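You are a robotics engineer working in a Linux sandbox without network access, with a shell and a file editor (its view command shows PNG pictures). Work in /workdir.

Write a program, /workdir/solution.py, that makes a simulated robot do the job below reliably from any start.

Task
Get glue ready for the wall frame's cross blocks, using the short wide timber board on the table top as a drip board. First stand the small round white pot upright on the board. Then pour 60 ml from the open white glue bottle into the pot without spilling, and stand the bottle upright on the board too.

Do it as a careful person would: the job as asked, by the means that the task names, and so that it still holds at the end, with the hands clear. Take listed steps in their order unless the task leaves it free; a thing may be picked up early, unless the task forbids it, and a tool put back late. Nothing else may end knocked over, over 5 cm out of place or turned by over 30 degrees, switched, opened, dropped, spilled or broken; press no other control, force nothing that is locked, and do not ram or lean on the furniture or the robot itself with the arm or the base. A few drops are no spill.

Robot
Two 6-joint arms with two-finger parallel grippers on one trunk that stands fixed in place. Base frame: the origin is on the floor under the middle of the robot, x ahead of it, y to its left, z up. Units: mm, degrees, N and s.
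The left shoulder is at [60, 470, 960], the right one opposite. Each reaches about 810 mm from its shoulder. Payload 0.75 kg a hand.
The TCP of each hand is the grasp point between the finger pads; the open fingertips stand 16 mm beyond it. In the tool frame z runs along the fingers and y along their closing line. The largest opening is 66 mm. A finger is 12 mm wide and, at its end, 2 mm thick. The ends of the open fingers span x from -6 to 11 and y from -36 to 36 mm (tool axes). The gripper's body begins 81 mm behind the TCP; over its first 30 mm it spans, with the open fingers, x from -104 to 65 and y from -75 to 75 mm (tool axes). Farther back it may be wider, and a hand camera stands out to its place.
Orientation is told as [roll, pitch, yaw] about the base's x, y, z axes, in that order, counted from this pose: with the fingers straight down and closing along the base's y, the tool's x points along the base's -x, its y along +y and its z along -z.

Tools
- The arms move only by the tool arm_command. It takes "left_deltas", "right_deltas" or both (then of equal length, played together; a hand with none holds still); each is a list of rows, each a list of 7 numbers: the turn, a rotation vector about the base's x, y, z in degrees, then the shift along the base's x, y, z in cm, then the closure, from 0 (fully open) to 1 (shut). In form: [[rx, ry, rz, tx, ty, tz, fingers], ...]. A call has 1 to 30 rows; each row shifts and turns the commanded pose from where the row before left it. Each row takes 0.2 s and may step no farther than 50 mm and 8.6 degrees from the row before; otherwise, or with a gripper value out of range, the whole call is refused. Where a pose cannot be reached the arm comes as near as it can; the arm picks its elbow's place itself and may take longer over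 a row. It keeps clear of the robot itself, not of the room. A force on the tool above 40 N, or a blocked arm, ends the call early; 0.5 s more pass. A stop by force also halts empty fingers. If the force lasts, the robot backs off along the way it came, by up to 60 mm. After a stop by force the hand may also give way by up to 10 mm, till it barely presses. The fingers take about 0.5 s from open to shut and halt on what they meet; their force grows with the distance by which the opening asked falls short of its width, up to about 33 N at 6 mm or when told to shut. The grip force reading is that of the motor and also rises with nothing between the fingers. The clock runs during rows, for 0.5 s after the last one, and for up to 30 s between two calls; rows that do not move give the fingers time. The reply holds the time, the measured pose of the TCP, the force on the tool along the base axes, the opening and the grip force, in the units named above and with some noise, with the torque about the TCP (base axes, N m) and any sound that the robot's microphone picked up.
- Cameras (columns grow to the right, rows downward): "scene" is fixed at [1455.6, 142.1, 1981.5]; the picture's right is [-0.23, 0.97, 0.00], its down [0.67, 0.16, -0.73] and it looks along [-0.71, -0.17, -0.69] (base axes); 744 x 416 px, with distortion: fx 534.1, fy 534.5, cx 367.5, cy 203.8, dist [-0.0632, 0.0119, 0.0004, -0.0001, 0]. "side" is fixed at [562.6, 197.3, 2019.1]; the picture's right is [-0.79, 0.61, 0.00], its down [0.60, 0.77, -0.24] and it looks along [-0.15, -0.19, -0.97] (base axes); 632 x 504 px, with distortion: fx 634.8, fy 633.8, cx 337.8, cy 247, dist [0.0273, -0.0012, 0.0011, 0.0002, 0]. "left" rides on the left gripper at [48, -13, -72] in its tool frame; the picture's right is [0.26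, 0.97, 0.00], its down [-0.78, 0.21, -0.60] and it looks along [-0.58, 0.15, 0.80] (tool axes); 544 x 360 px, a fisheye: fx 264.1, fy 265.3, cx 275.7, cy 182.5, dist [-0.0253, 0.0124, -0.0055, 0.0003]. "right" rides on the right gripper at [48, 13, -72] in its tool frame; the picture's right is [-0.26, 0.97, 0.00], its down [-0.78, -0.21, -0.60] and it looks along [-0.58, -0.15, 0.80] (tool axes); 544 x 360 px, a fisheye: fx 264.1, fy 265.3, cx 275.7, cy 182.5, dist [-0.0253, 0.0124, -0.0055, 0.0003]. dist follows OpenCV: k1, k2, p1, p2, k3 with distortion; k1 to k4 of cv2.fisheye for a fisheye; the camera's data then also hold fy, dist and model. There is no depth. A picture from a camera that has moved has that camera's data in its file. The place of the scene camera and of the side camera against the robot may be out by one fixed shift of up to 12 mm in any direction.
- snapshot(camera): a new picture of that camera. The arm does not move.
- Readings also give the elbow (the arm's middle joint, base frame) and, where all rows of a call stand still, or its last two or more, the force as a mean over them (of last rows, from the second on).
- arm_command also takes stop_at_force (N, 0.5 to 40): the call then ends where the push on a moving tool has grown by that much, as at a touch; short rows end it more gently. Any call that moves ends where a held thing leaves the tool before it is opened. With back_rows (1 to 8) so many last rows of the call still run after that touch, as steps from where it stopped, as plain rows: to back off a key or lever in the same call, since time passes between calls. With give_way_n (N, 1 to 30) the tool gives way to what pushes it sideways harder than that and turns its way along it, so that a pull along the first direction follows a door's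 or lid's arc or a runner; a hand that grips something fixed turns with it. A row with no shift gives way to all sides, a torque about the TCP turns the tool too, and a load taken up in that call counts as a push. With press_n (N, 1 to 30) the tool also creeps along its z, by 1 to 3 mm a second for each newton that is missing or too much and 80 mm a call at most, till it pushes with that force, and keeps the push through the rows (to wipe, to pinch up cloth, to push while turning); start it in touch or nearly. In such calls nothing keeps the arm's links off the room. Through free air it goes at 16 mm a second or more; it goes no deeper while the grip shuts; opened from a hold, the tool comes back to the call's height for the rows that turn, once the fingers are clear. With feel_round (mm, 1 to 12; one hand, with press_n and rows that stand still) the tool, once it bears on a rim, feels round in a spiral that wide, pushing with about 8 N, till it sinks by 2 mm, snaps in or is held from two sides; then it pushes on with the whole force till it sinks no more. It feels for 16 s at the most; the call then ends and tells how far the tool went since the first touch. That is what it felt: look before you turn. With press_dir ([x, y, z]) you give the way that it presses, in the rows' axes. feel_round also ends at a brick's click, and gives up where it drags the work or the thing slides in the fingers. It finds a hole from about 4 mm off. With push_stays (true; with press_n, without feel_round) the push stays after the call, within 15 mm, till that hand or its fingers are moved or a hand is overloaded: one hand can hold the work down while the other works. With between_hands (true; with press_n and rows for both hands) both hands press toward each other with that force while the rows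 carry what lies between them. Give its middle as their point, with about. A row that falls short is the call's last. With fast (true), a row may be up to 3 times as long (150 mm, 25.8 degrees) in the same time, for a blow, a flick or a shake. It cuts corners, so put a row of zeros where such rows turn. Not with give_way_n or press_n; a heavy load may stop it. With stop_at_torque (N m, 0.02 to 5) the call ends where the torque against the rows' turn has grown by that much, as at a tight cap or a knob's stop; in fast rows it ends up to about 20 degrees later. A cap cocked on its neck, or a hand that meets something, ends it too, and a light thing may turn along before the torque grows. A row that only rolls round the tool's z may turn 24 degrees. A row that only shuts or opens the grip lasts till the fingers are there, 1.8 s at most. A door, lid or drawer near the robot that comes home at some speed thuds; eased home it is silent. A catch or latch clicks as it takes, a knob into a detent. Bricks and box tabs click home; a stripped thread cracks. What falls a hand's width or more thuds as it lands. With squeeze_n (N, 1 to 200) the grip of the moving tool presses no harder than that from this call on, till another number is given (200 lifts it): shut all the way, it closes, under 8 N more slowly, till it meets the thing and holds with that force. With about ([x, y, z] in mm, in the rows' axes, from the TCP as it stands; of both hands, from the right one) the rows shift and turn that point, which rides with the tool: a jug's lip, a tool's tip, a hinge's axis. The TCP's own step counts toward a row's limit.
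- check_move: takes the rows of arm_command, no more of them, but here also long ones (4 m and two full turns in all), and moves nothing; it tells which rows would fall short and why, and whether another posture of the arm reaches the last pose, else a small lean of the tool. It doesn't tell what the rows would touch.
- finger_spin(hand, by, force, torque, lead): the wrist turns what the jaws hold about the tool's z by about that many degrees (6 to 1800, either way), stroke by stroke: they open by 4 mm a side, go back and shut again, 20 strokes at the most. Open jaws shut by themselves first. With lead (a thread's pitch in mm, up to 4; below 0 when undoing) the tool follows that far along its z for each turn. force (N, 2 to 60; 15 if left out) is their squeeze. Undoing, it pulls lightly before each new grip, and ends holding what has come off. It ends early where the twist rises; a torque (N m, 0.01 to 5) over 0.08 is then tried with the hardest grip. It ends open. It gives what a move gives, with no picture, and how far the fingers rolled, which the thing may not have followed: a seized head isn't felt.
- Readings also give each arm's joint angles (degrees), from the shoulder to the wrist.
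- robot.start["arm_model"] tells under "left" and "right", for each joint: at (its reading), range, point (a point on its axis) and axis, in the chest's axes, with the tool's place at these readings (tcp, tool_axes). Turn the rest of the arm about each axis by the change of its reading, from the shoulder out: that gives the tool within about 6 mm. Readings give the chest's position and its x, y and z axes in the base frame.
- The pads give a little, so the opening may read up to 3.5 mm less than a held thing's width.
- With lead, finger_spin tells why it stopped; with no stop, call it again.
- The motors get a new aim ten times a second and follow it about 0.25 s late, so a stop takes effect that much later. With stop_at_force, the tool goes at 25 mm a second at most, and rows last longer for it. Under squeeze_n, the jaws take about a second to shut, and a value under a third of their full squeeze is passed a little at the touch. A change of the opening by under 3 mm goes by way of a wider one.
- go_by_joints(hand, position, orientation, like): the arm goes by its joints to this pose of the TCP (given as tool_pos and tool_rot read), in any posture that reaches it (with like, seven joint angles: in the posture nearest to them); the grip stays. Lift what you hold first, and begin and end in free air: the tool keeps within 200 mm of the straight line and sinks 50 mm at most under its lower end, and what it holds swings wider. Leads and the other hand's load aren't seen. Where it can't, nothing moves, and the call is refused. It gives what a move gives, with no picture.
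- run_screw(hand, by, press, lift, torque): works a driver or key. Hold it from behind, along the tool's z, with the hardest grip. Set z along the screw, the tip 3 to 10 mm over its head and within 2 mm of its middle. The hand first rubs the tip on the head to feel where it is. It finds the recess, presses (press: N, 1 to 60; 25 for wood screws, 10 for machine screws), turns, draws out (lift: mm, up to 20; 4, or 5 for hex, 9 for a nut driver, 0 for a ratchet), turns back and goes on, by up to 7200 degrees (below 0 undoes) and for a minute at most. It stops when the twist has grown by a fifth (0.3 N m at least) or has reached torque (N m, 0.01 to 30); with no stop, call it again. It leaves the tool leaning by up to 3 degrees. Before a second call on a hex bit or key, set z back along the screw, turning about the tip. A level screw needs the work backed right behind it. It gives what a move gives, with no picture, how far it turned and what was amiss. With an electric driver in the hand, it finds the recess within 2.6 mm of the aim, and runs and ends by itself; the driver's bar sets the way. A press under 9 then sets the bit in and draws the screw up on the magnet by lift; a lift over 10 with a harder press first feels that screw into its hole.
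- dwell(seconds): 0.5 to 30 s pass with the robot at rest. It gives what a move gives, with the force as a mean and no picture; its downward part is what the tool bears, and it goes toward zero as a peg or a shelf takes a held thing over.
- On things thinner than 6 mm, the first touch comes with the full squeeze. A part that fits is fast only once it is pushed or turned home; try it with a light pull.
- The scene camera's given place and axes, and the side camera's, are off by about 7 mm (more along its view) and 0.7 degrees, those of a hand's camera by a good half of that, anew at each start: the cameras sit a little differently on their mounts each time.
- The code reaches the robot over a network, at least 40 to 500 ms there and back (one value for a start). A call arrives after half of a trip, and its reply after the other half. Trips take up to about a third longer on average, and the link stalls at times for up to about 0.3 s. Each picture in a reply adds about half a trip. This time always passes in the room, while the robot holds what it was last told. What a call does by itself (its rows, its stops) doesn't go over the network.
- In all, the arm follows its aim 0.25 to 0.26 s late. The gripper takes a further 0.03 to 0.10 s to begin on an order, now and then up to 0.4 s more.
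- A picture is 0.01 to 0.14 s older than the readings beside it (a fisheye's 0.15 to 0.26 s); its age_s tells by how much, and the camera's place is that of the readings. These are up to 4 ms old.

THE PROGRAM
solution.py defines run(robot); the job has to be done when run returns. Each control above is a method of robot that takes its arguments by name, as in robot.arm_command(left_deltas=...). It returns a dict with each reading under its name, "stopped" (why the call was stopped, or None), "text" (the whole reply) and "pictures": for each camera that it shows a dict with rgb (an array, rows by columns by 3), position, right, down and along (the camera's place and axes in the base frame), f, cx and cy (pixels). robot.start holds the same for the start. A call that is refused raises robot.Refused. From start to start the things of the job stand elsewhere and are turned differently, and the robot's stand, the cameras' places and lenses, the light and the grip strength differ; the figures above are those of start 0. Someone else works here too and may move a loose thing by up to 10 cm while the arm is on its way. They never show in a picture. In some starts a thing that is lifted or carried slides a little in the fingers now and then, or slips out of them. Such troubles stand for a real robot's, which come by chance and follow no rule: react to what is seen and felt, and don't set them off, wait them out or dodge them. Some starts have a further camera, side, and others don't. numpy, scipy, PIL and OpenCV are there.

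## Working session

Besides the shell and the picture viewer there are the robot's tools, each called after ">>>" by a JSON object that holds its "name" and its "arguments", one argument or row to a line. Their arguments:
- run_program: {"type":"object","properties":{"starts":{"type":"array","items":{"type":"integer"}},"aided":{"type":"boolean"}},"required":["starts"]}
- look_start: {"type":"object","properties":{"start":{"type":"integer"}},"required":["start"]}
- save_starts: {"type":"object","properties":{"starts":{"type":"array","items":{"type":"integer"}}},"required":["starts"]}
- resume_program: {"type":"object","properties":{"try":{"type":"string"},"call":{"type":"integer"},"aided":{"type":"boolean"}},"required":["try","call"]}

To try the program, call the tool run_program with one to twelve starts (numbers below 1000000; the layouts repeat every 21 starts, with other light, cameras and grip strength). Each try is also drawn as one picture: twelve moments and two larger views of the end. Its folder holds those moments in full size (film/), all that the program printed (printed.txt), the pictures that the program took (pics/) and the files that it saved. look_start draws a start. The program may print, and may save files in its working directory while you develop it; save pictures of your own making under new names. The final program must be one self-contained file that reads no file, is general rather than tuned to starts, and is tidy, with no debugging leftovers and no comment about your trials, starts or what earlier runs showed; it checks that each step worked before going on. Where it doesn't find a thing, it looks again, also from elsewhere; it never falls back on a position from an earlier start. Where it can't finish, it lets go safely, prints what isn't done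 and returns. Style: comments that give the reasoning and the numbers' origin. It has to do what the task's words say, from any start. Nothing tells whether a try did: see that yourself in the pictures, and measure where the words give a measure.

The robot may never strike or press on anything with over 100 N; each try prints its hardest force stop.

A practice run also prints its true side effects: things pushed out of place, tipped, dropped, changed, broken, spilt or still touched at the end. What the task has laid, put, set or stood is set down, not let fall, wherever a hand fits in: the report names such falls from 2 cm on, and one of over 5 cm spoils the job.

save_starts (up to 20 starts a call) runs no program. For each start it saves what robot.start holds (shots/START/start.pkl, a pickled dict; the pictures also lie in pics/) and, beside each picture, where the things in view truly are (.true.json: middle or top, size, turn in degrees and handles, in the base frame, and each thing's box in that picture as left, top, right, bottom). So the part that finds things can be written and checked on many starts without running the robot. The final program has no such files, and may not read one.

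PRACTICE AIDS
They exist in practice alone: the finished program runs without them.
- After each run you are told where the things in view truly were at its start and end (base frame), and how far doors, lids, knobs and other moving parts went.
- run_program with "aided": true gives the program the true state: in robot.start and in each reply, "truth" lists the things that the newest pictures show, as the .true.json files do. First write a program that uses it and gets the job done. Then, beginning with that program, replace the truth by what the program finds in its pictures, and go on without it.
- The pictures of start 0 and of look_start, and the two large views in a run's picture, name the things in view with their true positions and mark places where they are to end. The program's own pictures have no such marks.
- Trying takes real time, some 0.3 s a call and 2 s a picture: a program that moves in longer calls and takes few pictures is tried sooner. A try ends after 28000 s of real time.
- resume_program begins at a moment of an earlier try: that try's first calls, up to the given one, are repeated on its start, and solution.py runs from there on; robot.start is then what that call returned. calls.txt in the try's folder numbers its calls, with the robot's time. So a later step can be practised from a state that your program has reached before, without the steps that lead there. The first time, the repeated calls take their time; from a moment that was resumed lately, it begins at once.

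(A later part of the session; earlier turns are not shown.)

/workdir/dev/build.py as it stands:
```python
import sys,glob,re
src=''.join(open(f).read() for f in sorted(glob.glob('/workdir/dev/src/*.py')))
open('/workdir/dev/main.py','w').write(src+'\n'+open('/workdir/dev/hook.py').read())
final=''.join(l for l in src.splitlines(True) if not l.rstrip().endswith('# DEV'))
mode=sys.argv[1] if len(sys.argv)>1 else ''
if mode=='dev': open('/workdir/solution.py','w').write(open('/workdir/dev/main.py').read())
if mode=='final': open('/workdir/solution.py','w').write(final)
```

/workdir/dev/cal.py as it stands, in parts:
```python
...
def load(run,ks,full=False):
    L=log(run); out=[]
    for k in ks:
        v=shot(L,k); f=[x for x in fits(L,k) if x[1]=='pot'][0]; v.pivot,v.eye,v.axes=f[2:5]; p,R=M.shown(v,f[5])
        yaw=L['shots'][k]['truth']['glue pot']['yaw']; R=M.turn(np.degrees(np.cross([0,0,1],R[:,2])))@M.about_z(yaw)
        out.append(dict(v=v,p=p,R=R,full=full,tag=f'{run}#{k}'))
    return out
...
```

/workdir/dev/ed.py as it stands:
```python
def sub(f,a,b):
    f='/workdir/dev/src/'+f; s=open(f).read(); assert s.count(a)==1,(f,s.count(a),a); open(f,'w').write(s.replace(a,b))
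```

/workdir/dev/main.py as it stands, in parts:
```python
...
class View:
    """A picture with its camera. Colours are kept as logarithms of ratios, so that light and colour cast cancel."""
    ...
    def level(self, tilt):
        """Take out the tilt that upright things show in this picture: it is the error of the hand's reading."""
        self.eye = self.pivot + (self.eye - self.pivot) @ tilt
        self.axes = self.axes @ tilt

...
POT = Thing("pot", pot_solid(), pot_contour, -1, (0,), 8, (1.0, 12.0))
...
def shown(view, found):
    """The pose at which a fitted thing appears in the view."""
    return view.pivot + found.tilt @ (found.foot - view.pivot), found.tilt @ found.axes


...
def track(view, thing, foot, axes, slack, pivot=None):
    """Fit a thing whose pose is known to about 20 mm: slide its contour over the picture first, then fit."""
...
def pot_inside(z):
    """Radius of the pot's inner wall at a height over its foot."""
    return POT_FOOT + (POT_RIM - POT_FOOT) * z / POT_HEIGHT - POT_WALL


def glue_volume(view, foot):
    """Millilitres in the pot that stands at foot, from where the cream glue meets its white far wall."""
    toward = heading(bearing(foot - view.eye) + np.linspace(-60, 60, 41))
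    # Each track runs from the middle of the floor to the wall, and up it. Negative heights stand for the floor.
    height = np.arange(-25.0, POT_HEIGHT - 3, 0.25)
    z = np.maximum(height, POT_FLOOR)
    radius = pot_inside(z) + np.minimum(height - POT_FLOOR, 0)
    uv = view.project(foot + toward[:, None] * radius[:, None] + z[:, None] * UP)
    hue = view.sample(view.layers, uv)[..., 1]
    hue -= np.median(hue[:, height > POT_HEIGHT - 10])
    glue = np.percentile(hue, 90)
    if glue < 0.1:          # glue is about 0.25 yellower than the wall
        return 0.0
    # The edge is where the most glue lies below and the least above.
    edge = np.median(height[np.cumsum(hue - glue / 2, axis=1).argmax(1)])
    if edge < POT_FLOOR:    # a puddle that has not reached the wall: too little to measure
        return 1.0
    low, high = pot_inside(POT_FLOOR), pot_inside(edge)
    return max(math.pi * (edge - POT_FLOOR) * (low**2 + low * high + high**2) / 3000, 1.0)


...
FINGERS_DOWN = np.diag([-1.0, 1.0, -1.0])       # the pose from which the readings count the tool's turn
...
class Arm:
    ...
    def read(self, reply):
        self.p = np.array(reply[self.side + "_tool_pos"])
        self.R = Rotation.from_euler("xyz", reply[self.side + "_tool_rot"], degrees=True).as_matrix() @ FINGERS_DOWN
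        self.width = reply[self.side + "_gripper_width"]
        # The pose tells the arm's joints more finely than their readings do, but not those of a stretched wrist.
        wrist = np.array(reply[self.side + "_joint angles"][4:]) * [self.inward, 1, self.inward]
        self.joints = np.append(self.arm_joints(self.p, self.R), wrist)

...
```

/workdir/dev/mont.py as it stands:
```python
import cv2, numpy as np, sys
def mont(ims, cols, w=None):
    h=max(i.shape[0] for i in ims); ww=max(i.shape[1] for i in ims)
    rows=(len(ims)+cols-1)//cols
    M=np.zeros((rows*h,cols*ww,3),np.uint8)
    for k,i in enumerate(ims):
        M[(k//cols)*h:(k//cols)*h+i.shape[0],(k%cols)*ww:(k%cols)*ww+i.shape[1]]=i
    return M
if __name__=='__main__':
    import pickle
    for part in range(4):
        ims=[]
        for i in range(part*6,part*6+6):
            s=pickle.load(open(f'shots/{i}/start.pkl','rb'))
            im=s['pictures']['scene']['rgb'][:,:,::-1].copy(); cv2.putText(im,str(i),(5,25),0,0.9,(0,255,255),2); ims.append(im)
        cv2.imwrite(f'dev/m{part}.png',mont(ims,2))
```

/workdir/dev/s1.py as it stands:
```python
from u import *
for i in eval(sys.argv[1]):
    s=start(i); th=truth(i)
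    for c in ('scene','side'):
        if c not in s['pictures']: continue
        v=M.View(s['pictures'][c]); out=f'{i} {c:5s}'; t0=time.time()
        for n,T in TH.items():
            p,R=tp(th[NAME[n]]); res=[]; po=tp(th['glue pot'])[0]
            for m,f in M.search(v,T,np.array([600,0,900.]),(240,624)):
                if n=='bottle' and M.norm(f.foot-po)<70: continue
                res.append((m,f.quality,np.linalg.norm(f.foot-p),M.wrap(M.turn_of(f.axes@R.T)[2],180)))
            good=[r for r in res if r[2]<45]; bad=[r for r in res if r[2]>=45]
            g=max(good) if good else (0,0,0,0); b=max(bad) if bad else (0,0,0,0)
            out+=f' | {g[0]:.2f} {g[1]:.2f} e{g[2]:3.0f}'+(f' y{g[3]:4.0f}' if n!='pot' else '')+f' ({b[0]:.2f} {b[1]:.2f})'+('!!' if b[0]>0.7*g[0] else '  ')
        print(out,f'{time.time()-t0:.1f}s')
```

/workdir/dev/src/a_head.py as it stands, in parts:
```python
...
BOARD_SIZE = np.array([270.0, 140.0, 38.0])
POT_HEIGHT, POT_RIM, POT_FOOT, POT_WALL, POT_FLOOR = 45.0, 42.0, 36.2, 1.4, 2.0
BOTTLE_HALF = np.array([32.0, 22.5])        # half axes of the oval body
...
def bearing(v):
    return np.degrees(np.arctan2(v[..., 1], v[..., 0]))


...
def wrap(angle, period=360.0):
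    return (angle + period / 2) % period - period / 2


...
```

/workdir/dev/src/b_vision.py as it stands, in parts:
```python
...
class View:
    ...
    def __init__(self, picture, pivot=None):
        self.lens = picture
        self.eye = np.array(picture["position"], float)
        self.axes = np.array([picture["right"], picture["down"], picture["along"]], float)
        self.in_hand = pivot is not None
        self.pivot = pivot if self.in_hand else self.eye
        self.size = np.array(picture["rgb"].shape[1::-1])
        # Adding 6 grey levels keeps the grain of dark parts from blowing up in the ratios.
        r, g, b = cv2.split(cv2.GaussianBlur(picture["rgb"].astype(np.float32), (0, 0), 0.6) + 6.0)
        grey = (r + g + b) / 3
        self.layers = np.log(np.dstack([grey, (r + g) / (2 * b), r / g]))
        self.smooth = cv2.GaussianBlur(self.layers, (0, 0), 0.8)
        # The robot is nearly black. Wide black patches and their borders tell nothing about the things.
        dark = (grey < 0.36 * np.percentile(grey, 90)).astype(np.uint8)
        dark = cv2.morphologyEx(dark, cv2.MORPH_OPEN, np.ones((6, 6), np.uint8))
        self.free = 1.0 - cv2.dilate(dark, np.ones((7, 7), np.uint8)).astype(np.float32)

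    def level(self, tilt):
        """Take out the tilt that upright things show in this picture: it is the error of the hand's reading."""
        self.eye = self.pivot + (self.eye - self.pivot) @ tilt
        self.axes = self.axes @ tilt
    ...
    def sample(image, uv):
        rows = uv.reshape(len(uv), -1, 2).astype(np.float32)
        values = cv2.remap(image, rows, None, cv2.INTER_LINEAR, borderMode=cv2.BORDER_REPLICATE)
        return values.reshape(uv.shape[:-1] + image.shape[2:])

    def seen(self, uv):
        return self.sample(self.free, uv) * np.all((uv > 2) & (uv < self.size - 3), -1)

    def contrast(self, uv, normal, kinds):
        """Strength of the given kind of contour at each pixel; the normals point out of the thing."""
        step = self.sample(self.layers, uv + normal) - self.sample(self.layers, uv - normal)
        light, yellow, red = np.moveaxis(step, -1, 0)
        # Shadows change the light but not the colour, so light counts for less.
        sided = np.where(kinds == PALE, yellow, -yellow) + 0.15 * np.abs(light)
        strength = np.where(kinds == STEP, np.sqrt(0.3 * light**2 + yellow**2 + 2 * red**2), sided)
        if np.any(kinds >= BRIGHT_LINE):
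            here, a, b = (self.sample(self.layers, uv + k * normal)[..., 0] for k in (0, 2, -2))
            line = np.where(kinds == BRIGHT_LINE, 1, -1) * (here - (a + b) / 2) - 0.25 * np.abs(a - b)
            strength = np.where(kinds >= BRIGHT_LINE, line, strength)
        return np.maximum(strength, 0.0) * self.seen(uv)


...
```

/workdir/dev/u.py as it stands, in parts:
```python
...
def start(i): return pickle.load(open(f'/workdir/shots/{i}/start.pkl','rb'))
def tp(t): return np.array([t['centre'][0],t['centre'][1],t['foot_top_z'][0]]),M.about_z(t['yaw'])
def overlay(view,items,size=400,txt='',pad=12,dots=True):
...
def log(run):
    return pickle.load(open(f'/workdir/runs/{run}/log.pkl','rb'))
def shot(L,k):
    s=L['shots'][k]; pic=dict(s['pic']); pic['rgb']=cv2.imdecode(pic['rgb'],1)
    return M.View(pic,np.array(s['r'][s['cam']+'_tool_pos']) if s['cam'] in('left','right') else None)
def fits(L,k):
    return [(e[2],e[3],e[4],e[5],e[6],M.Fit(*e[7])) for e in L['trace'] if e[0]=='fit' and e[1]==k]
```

View /workdir/dev/v.png

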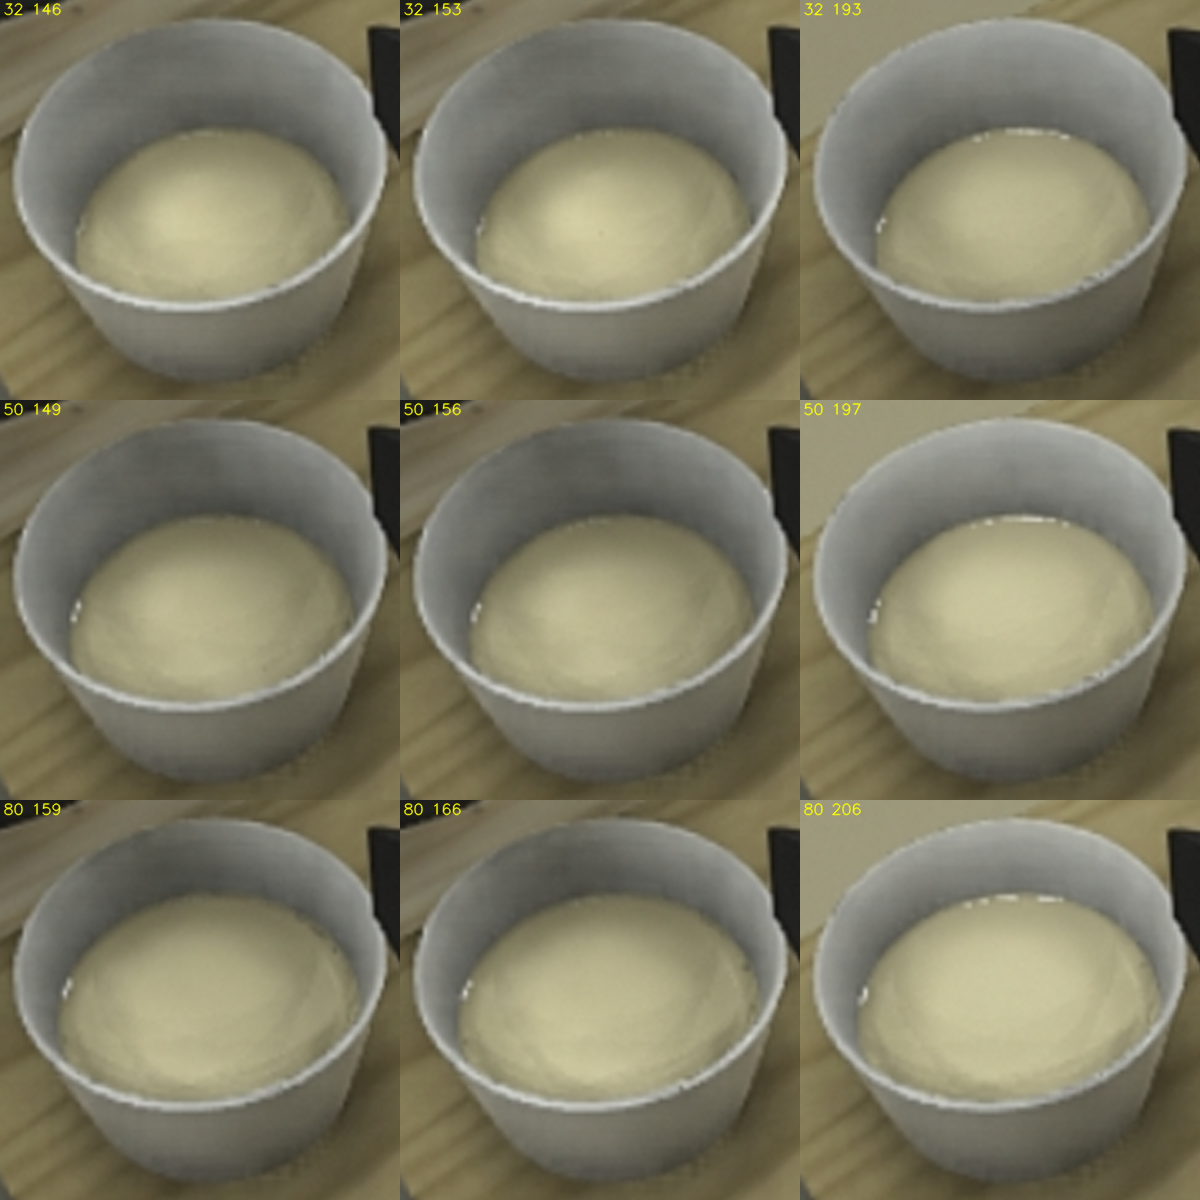

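```bash
cd /workdir/dev; python3 - <<'E'
from ed import sub
sub('a_head.py',"POT_HEIGHT, POT_RIM, POT_FOOT, POT_WALL, POT_FLOOR = 45.0, 42.0, 36.2, 1.4, 2.0","POT_HEIGHT, POT_RIM, POT_FOOT, POT_WALL = 45.0, 42.0, 36.2, 1.4\nPOT_FLOOR, POT_FLOOR_RADIUS = 2.0, 33.4     # inside")
sub('b_vision.py',"return POT_FOOT + (POT_RIM - POT_FOOT) * z / POT_HEIGHT - POT_WALL","return np.interp(z, [POT_FLOOR, POT_HEIGHT], [POT_FLOOR_RADIUS, POT_RIM - POT_WALL])")
sub('b_vision.py',"""    edge = np.median(height[np.cumsum(hue - glue / 2, axis=1).argmax(1)])
""","""    edge = np.mean(np.sort(height[np.cumsum(hue - glue / 2, axis=1).argmax(1)])[10:-10]) - 0.8
""")
E
python3 build.py; cat > t.py <<'E'
from u import *
for run,ml in (('015',32),('016',50),('014',80)):
    o=[]
    for j,(t,tcp,pic,tr) in enumerate(pickle.load(open(f'/workdir/runs/{run}_start3/shots.pkl','rb'))):
        v=M.View(pic,np.array(tcp)); f=M.track(v,M.POT,np.array([492.,-104,947]),np.eye(3),(15,15,6,4,4,6)); v.level(f.tilt); o.append(M.glue_volume(v,f.foot))
    print(ml,np.array(o))
L=log('011_start3'); o=[]
for k in list(range(28,36))+[37]:
    v=shot(L,k); f=M.track(v,M.POT,np.array([492.,-104,947]),np.eye(3),(15,15,6,4,4,6)); v.level(f.tilt); o.append(M.glue_volume(v,f.foot))
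print(np.array(o))
E
python3 t.py
python3 - <<'E'
src=open('/workdir/dev/main.py').read().split('# ---- development only')[0]
src+='''
def note(*a): pass
def trace(*a): pass
def run(robot):
    import pickle
    r = robot.start
    z = (Rotation.from_euler("xyz", r["left_tool_rot"], degrees=True).as_matrix() @ FINGERS_DOWN)[:, 2]
    foot=np.array([492.,-104,947]); shots=[]
    def roll(a,per=1.0):
        n=math.ceil(abs(a)/per); r=robot.arm_command(left_deltas=[[*(z*a/n),0,0,0,1]]*n); print('roll',a,r['time'],r['left_joint angles'],r['left_tool_rot'])
    def watch(n,dt=0.5):
        for _ in range(n):
            r=robot.dwell(seconds=dt); s=robot.snapshot(camera='right'); shots.append((r['time'],r['left_joint angles'][-1],np.array(r['right_tool_pos']),s['pictures']['right'],[t['tilt'] for t in s['truth'] if t['name']=='glue bottle']))
    roll(2); watch(8); watch(3,3)
    roll(1); watch(6); watch(3,3)
    roll(-8,4); watch(3)
    roll(8,2); watch(3); roll(-8,4); watch(3)
    roll(9,2); watch(2); roll(-9,4); watch(3)
    roll(10,2); watch(2); roll(-10,4); watch(3)
    roll(10,2); watch(2); roll(-10,4); watch(3)
    for t,w,tcp,pic,tilt in shots:
        v=View(pic,tcp); f=track(v,POT,foot,np.eye(3),(15,15,6,4,4,6)); v.level(f.tilt); print(t,w,tilt,round(glue_volume(v,f.foot),1))
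'''
open('/workdir/solution.py','w').write(src)
E
```

```text
32 [31.8 31.9 31.9 32.1 33.3 33.2]
50 [49.1 49.2 49.3 48.8 50.1 49.6]
80 [78.1 77.9 77.7 77.4 78.1 78.2]
[ 0.   1.  23.  50.  58.6 60.6 69.1 78.3 76.5]
```

>>> {"name": "resume_program", "arguments": {
  "try": "011_start3",
  "call": 77,
  "aided": true
}}

```text
start 3: the program ran to its end; ended at 251 s after 99 calls; force stops 0; side effects: glue bottle tipped; glue bottle is still touched; picture: runs/017_start3/film.png
truly, at the start (base frame, mm): glue pot middle [535.0, -322.0, 923.0], turned -22.0 degrees; dusty timber offcut middle [556.0, -82.0, 919.0], turned 1.0 degrees; glue bottle middle [591.0, 192.0, 984.0], turned -28.0 degrees
truly, at the end (base frame, mm): glue pot middle [485.0, -91.0, 961.0], turned 11.0 degrees; dusty timber offcut middle [556.0, -82.0, 919.0], turned 1.0 degrees; glue bottle middle [526.0, -26.0, 1026.0], turned -31.0 degrees; glue bottle cap middle [700.0, 150.0, 908.0], turned -90.0 degrees; paint brush middle [835.0, -213.0, 907.0], turned -55.0 degrees
roll 2 138.2 [57.0, 38.4, 0.0, 69.2, -98.4, 34.3, 14.8] [80.1, 2.0, -112.9]
roll 1 167.3 [57.1, 38.8, 0.0, 68.9, -98.2, 34.1, 13.8] [79.9, 2.8, -113.3]
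roll -8 192.6 [57.1, 39.0, 0.0, 68.6, -98.0, 34.3, 20.8] [79.9, -4.3, -111.9]
roll 8 200.0 [57.1, 39.1, 0.0, 68.6, -98.5, 34.3, 14.1] [80.1, 2.7, -113.2]
roll -8 207.0 [57.1, 39.1, 0.0, 68.9, -98.2, 34.5, 21.6] [79.8, -4.6, -111.6]
roll 9 214.3 [57.1, 39.1, 0.0, 68.7, -98.2, 34.4, 12.6] [79.8, 4.1, -113.3]
roll -9 219.4 [57.1, 39.1, 0.0, 68.8, -97.9, 34.5, 21.2] [79.7, -4.5, -111.6]
roll 10 226.8 [57.2, 39.1, 0.0, 68.7, -97.7, 34.2, 11.1] [79.5, 5.2, -113.7]
roll -10 231.9 [57.2, 39.1, 0.0, 68.7, -97.7, 34.3, 20.8] [79.6, -4.4, -111.8]
roll 10 239.4 [57.2, 39.2, 0.0, 68.6, -98.1, 34.4, 11.7] [79.8, 4.8, -113.4]
roll -10 244.5 [57.2, 39.2, 0.0, 68.8, -98.2, 34.4, 21.3] [79.8, -4.4, -111.8]
139.5 14.8 [86] 1.0
141.4 14.8 [86] 10.0
143.2 14.8 [86] 12.6
145.1 14.8 [86] 14.7
146.9 14.8 [86] 14.3
148.8 14.8 [86] 19.7
150.6 14.5 [86] 20.0
152.6 14.5 [86] 19.7
156.9 14.5 [86] 19.4
161.2 14.5 [86] 19.5
165.6 14.5 [86] 19.5
168.6 13.7 [87] 20.2
170.5 13.6 [87] 21.8
172.3 13.6 [87] 24.9
174.2 13.6 [87] 27.5
176.0 13.6 [87] 27.1
177.9 13.6 [87] 28.0
182.2 13.6 [87] 32.5
186.6 13.6 [87] 32.6
190.9 13.6 [87] 32.7
194.0 21.1 [79] 33.1
195.9 21.1 [79] 32.6
197.8 21.1 [79] 32.6
201.3 14.1 [87] 31.9
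203.2 14.1 [87] 31.8
205.0 14.1 [87] 32.2
208.4 21.4 [79] 32.7
210.2 21.4 [79] 32.7
212.0 21.4 [79] 32.5
215.7 12.6 [88] 31.8
217.5 12.6 [88] 34.6
220.7 21.2 [79] 36.8
222.6 21.2 [79] 36.6
224.4 21.2 [79] 36.5
228.1 11.1 [89] 39.5
230.0 11.1 [89] 42.2
233.3 21.2 [79] 48.3
235.2 21.2 [79] 47.8
237.0 21.2 [79] 48.3
240.7 11.7 [88] 46.3
242.6 11.7 [88] 46.2
245.9 21.4 [79] 48.1
247.7 21.4 [79] 47.7
249.6 21.4 [79] 47.8
```

```bash
cd /workdir/dev; cat > t.py <<'E'
from u import *
s=start(3); print([ (j['range'],j['at']) for j in (s['arm_model']['left']['joints'] if 'joints' in s['arm_model']['left'] else s['arm_model']['left'])] if 0 else json.dumps(s['arm_model']['left'],default=str)[:900])
L=log('011_start3'); ims=[]
for k in (15,16,17,18,22,24,27,29,38,41):
    v=shot(L,k); f=[x for x in fits(L,k) if x[1]=='bottle'][0]; v.pivot,v.eye,v.axes=f[2:5]; F=f[5]
    if f[0]=='held':
        # refit for display
        best=None
        pv=np.array(L['shots'][k]['r']['left_tool_pos'])+[12,3,3]
        p=pv+F.tilt@(F.foot-pv); R=F.tilt@F.axes
    else: p,R=M.shown(v,F)
    ims.append(overlay(v,[(M.BOTTLE,p,R)],380,str(k),pad=6))
cv2.imwrite('v.png',mont(ims,5))
E
python3 t.py
```

```text
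{"at": [60.67, 28.08, 0.0, 31.1, -0.04, 121.61, 60.62], "range": [[-175.0, 175.0], [-104.0, 70.0], [0.0, 0.0], [2.0, 178.0], [-175.0, 175.0], [-105.0, 126.0], [-175.0, 175.0]], "point": [[60.0, 470.0, -48.1], [60.0, 470.0, 0.0], [60.0, 470.0, 0.0], [154.9, 301.1, 236.6], [239.0, 151.3, 339.1], [281.1, 76.4, 390.3], [280.5, 77.7, 285.6]], "axis": [[0.0, 0.0, -1.0], [0.8718, 0.4898, 0.0], [0.0, 0.0, 0.0], [0.8718, 0.4898, 0.0], [-0.4207, 0.7487, -0.5123], [0.8717, 0.4901, 0.0006], [0.0063, -0.0123, 0.9999]], "slides": [false, false, false, false, false, false, false], "tcp": [279.9, 78.9, 190.6], "tool_axes": [[-1.0, -0.0003, 0.0055], [-0.0002, 0.9999, 0.0123], [-0.0055, 0.0123, -0.9999]]}
```

View /workdir/dev/v.png

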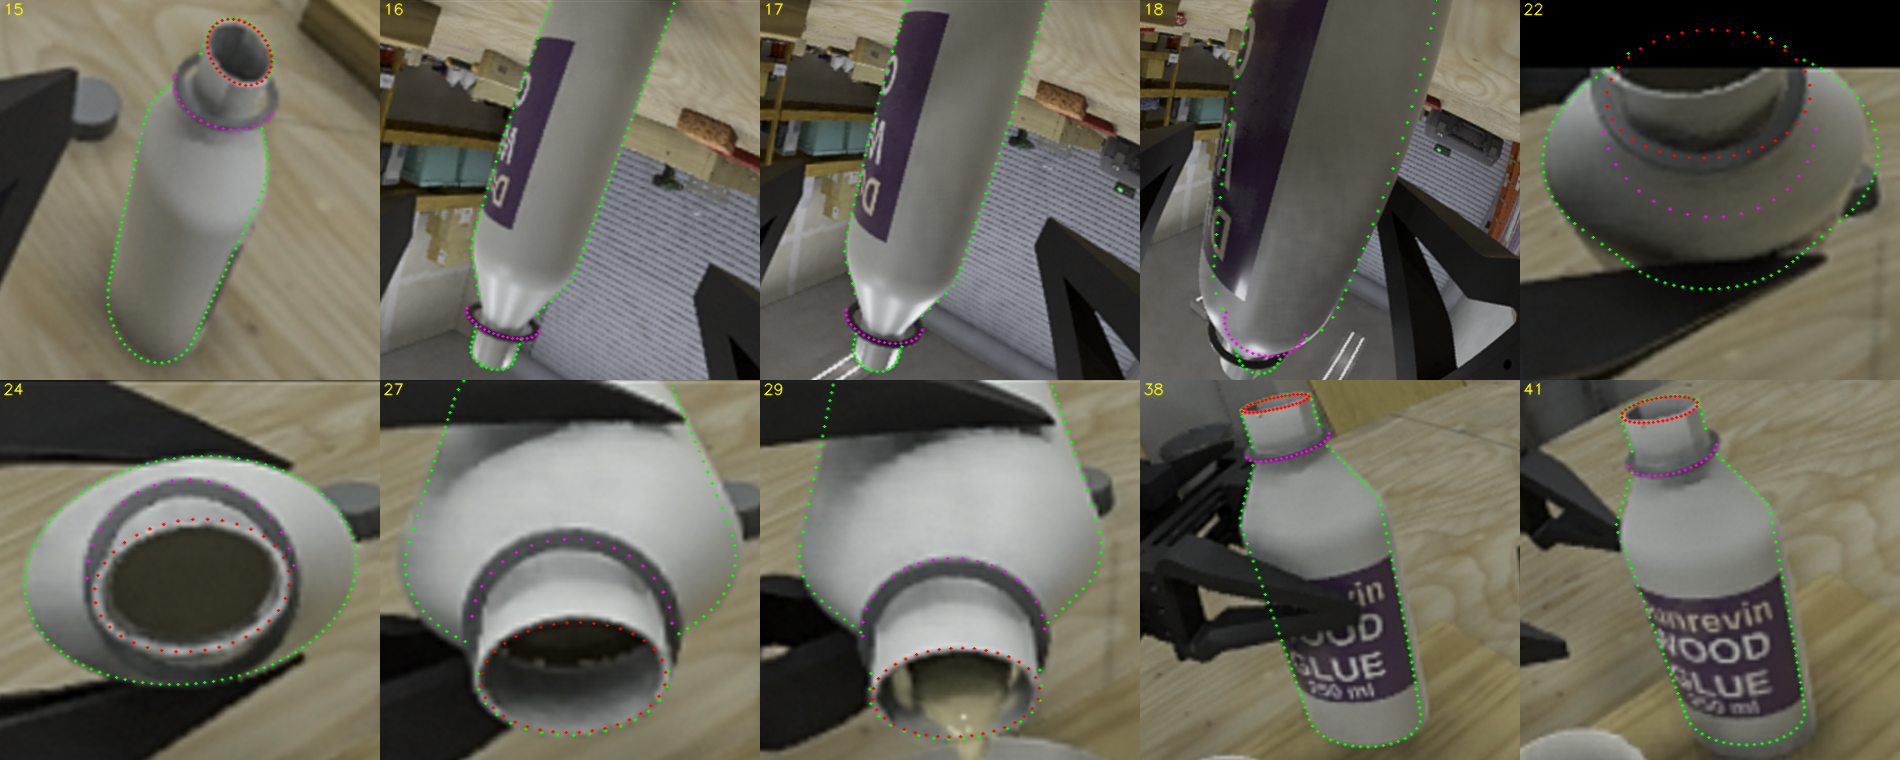

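```bash
cd /workdir/dev; python3 - <<'E'
from ed import sub
sub('b_vision.py',"""        self.free = 1.0 - cv2.dilate(dark, np.ones((7, 7), np.uint8)).astype(np.float32)
""","""        self.free = 1.0 - cv2.dilate(dark, np.ones((7, 7), np.uint8)).astype(np.float32)
        # The purple label's border runs just inside the bottle's outline and is four times as strong, so it is damped.
        purple = (self.layers[..., 2] - self.layers[..., 1] > 0.3).astype(np.float32)
        self.gain = self.free * (1 - 0.85 * cv2.dilate(purple, np.ones((5, 5), np.uint8)))
""")
sub('b_vision.py',"""        return np.maximum(strength, 0.0) * self.seen(uv)""","""        return np.maximum(strength, 0.0) * self.sample(self.gain, uv) * self.within(uv)""")
sub('b_vision.py',"""    def seen(self, uv):
        return self.sample(self.free, uv) * np.all((uv > 2) & (uv < self.size - 3), -1)
""","""    def within(self, uv):
        return np.all((uv > 2) & (uv < self.size - 3), -1)

    def seen(self, uv):
        return self.sample(self.free, uv) * self.within(uv)
""")
sub('b_vision.py',"[10:-10]) - 0.8","[10:-10]) - 0.6")
E
python3 build.py; cat > t.py <<'E'
from u import *
L=log('011_start3'); ims=[]
for k in (15,16,17,18,38,39,40,41):
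    v=shot(L,k); f=[x for x in fits(L,k) if x[1]=='bottle'][0]; v.pivot,v.eye,v.axes=f[2:5]; F=f[5]
    g=M.track(v,M.BOTTLE,F.foot,F.axes,(15,15,6,4,4,8) if k<30 else (12,12,10,1,1,8))
    t=L['shots'][k]['truth']['glue bottle']
    print(k,'q %.2f -> %.2f'%(F.quality,g.quality),F.foot-tp(t)[0],g.foot-tp(t)[0],M.wrap(M.bearing(g.axes[:,0])-t['yaw'],180).round(1))
    ims.append(overlay(v,[(M.BOTTLE,*M.shown(v,g))],380,str(k),pad=6))
cv2.imwrite('v.png',mont(ims,4))
E
python3 t.py; python3 s1.py "range(21)" | cut -d'|' -f1,3 | paste - -
```

```text
15 q 0.33 -> 0.35 [ -3.5 -15.   -6.9] [ -0.3 -17.2  -7.7] -1.8
16 q 0.46 -> 0.48 [ -0.9 -12.9  -5.1] [ -1.4 -12.5  -4.4] -6.6
17 q 0.46 -> 0.46 [ -0.7 -11.   -4. ] [ -0.4 -11.1  -4.2] -5.1
18 q 0.18 -> 0.23 [ 5.  -9.4 -3.1] [ 4.1 -8.9 -2.6] -3.0
38 q 0.43 -> 0.38 [ 9.4 -6.   4.5] [  9.8 -10.5  11.6] -11.7
39 q 0.44 -> 0.43 [ 8.3 -6.2  5.4] [ 7.9 -6.1  4.4] -7.6
40 q 0.45 -> 0.45 [ 9.3 -9.2  5.7] [ 7.7 -8.5  5.6] 3.5
41 q 0.39 -> 0.40 [13.5 -0.8  1.7] [11.2 -6.2  8.6] -9.5
0 scene | 0.27 0.36 e 11 y   2 (0.03 0.12)   	0 side  | 0.32 0.41 e  9 y   1 (0.04 0.14)   
1 scene | 0.15 0.31 e  4 y -18 (0.05 0.13)   	1 side  | 0.31 0.38 e 12 y   0 (0.05 0.13)   
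2 scene | 0.36 0.43 e  5 y  -2 (0.07 0.19)   	2 side  | 0.34 0.38 e  5 y  -0 (0.04 0.11)   
3 scene | 0.32 0.38 e 17 y  -3 (0.20 0.29)   	3 side  | 0.38 0.44 e 17 y  -3 (0.05 0.11)   
4 scene | 0.31 0.39 e 42 y  -2 (0.19 0.28)   	4 side  | 0.28 0.35 e 14 y   3 (0.03 0.11)   
5 scene | 0.29 0.36 e 16 y   1 (0.06 0.23)   	5 side  | 0.32 0.37 e 18 y  -2 (0.08 0.16)   
6 scene | 0.26 0.32 e 11 y   4 (0.06 0.15)   	6 side  | 0.38 0.47 e 10 y   0 (0.08 0.17)   
7 scene | 0.23 0.33 e  9 y  10 (0.02 0.10)   	7 side  | 0.31 0.45 e  7 y  -1 (0.10 0.19)   
8 scene | 0.27 0.36 e 14 y -14 (0.07 0.18)   	8 side  | 0.26 0.42 e 13 y   0 (0.06 0.17)   
9 scene | 0.24 0.33 e 17 y  -4 (0.03 0.10)   	9 side  | 0.29 0.33 e 16 y   1 (0.02 0.08)   
10 scene | 0.28 0.35 e 27 y  14 (0.11 0.22)   	10 side  | 0.32 0.48 e 14 y  -2 (0.03 0.16)   
11 scene | 0.31 0.38 e 19 y  -6 (0.11 0.21)   	11 side  | 0.30 0.42 e  4 y  -2 (0.05 0.13)   
12 scene | 0.32 0.39 e  6 y  -8 (0.09 0.22)   	12 side  | 0.36 0.41 e 10 y   2 (0.09 0.15)   
13 scene | 0.28 0.34 e 13 y   4 (0.04 0.11)   	13 side  | 0.32 0.44 e 14 y   1 (0.05 0.16)   
14 scene | 0.33 0.42 e 10 y -10 (0.17 0.27)   	14 side  | 0.47 0.52 e  2 y   1 (0.05 0.17)   
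15 scene | 0.23 0.33 e 13 y  -2 (0.02 0.13)   	15 side  | 0.41 0.47 e  9 y   2 (0.05 0.13)   
16 scene | 0.25 0.42 e 31 y  -3 (0.08 0.17)   	16 side  | 0.26 0.42 e 16 y  -1 (0.06 0.20)   
17 scene | 0.23 0.43 e  7 y  -6 (0.06 0.16)   	17 side  | 0.29 0.43 e  1 y  -1 (0.04 0.12)   
18 scene | 0.18 0.30 e 27 y  -6 (0.07 0.20)   	18 side  | 0.29 0.43 e  9 y   1 (0.08 0.17)   
19 scene | 0.45 0.51 e 11 y   1 (0.26 0.29)   	19 side  | 0.34 0.41 e  9 y  14 (0.11 0.22)   
20 scene | 0.32 0.40 e 10 y -14 (0.11 0.24)   	20 side  | 0.27 0.33 e  6 y  -4 (0.02 0.10)   
```

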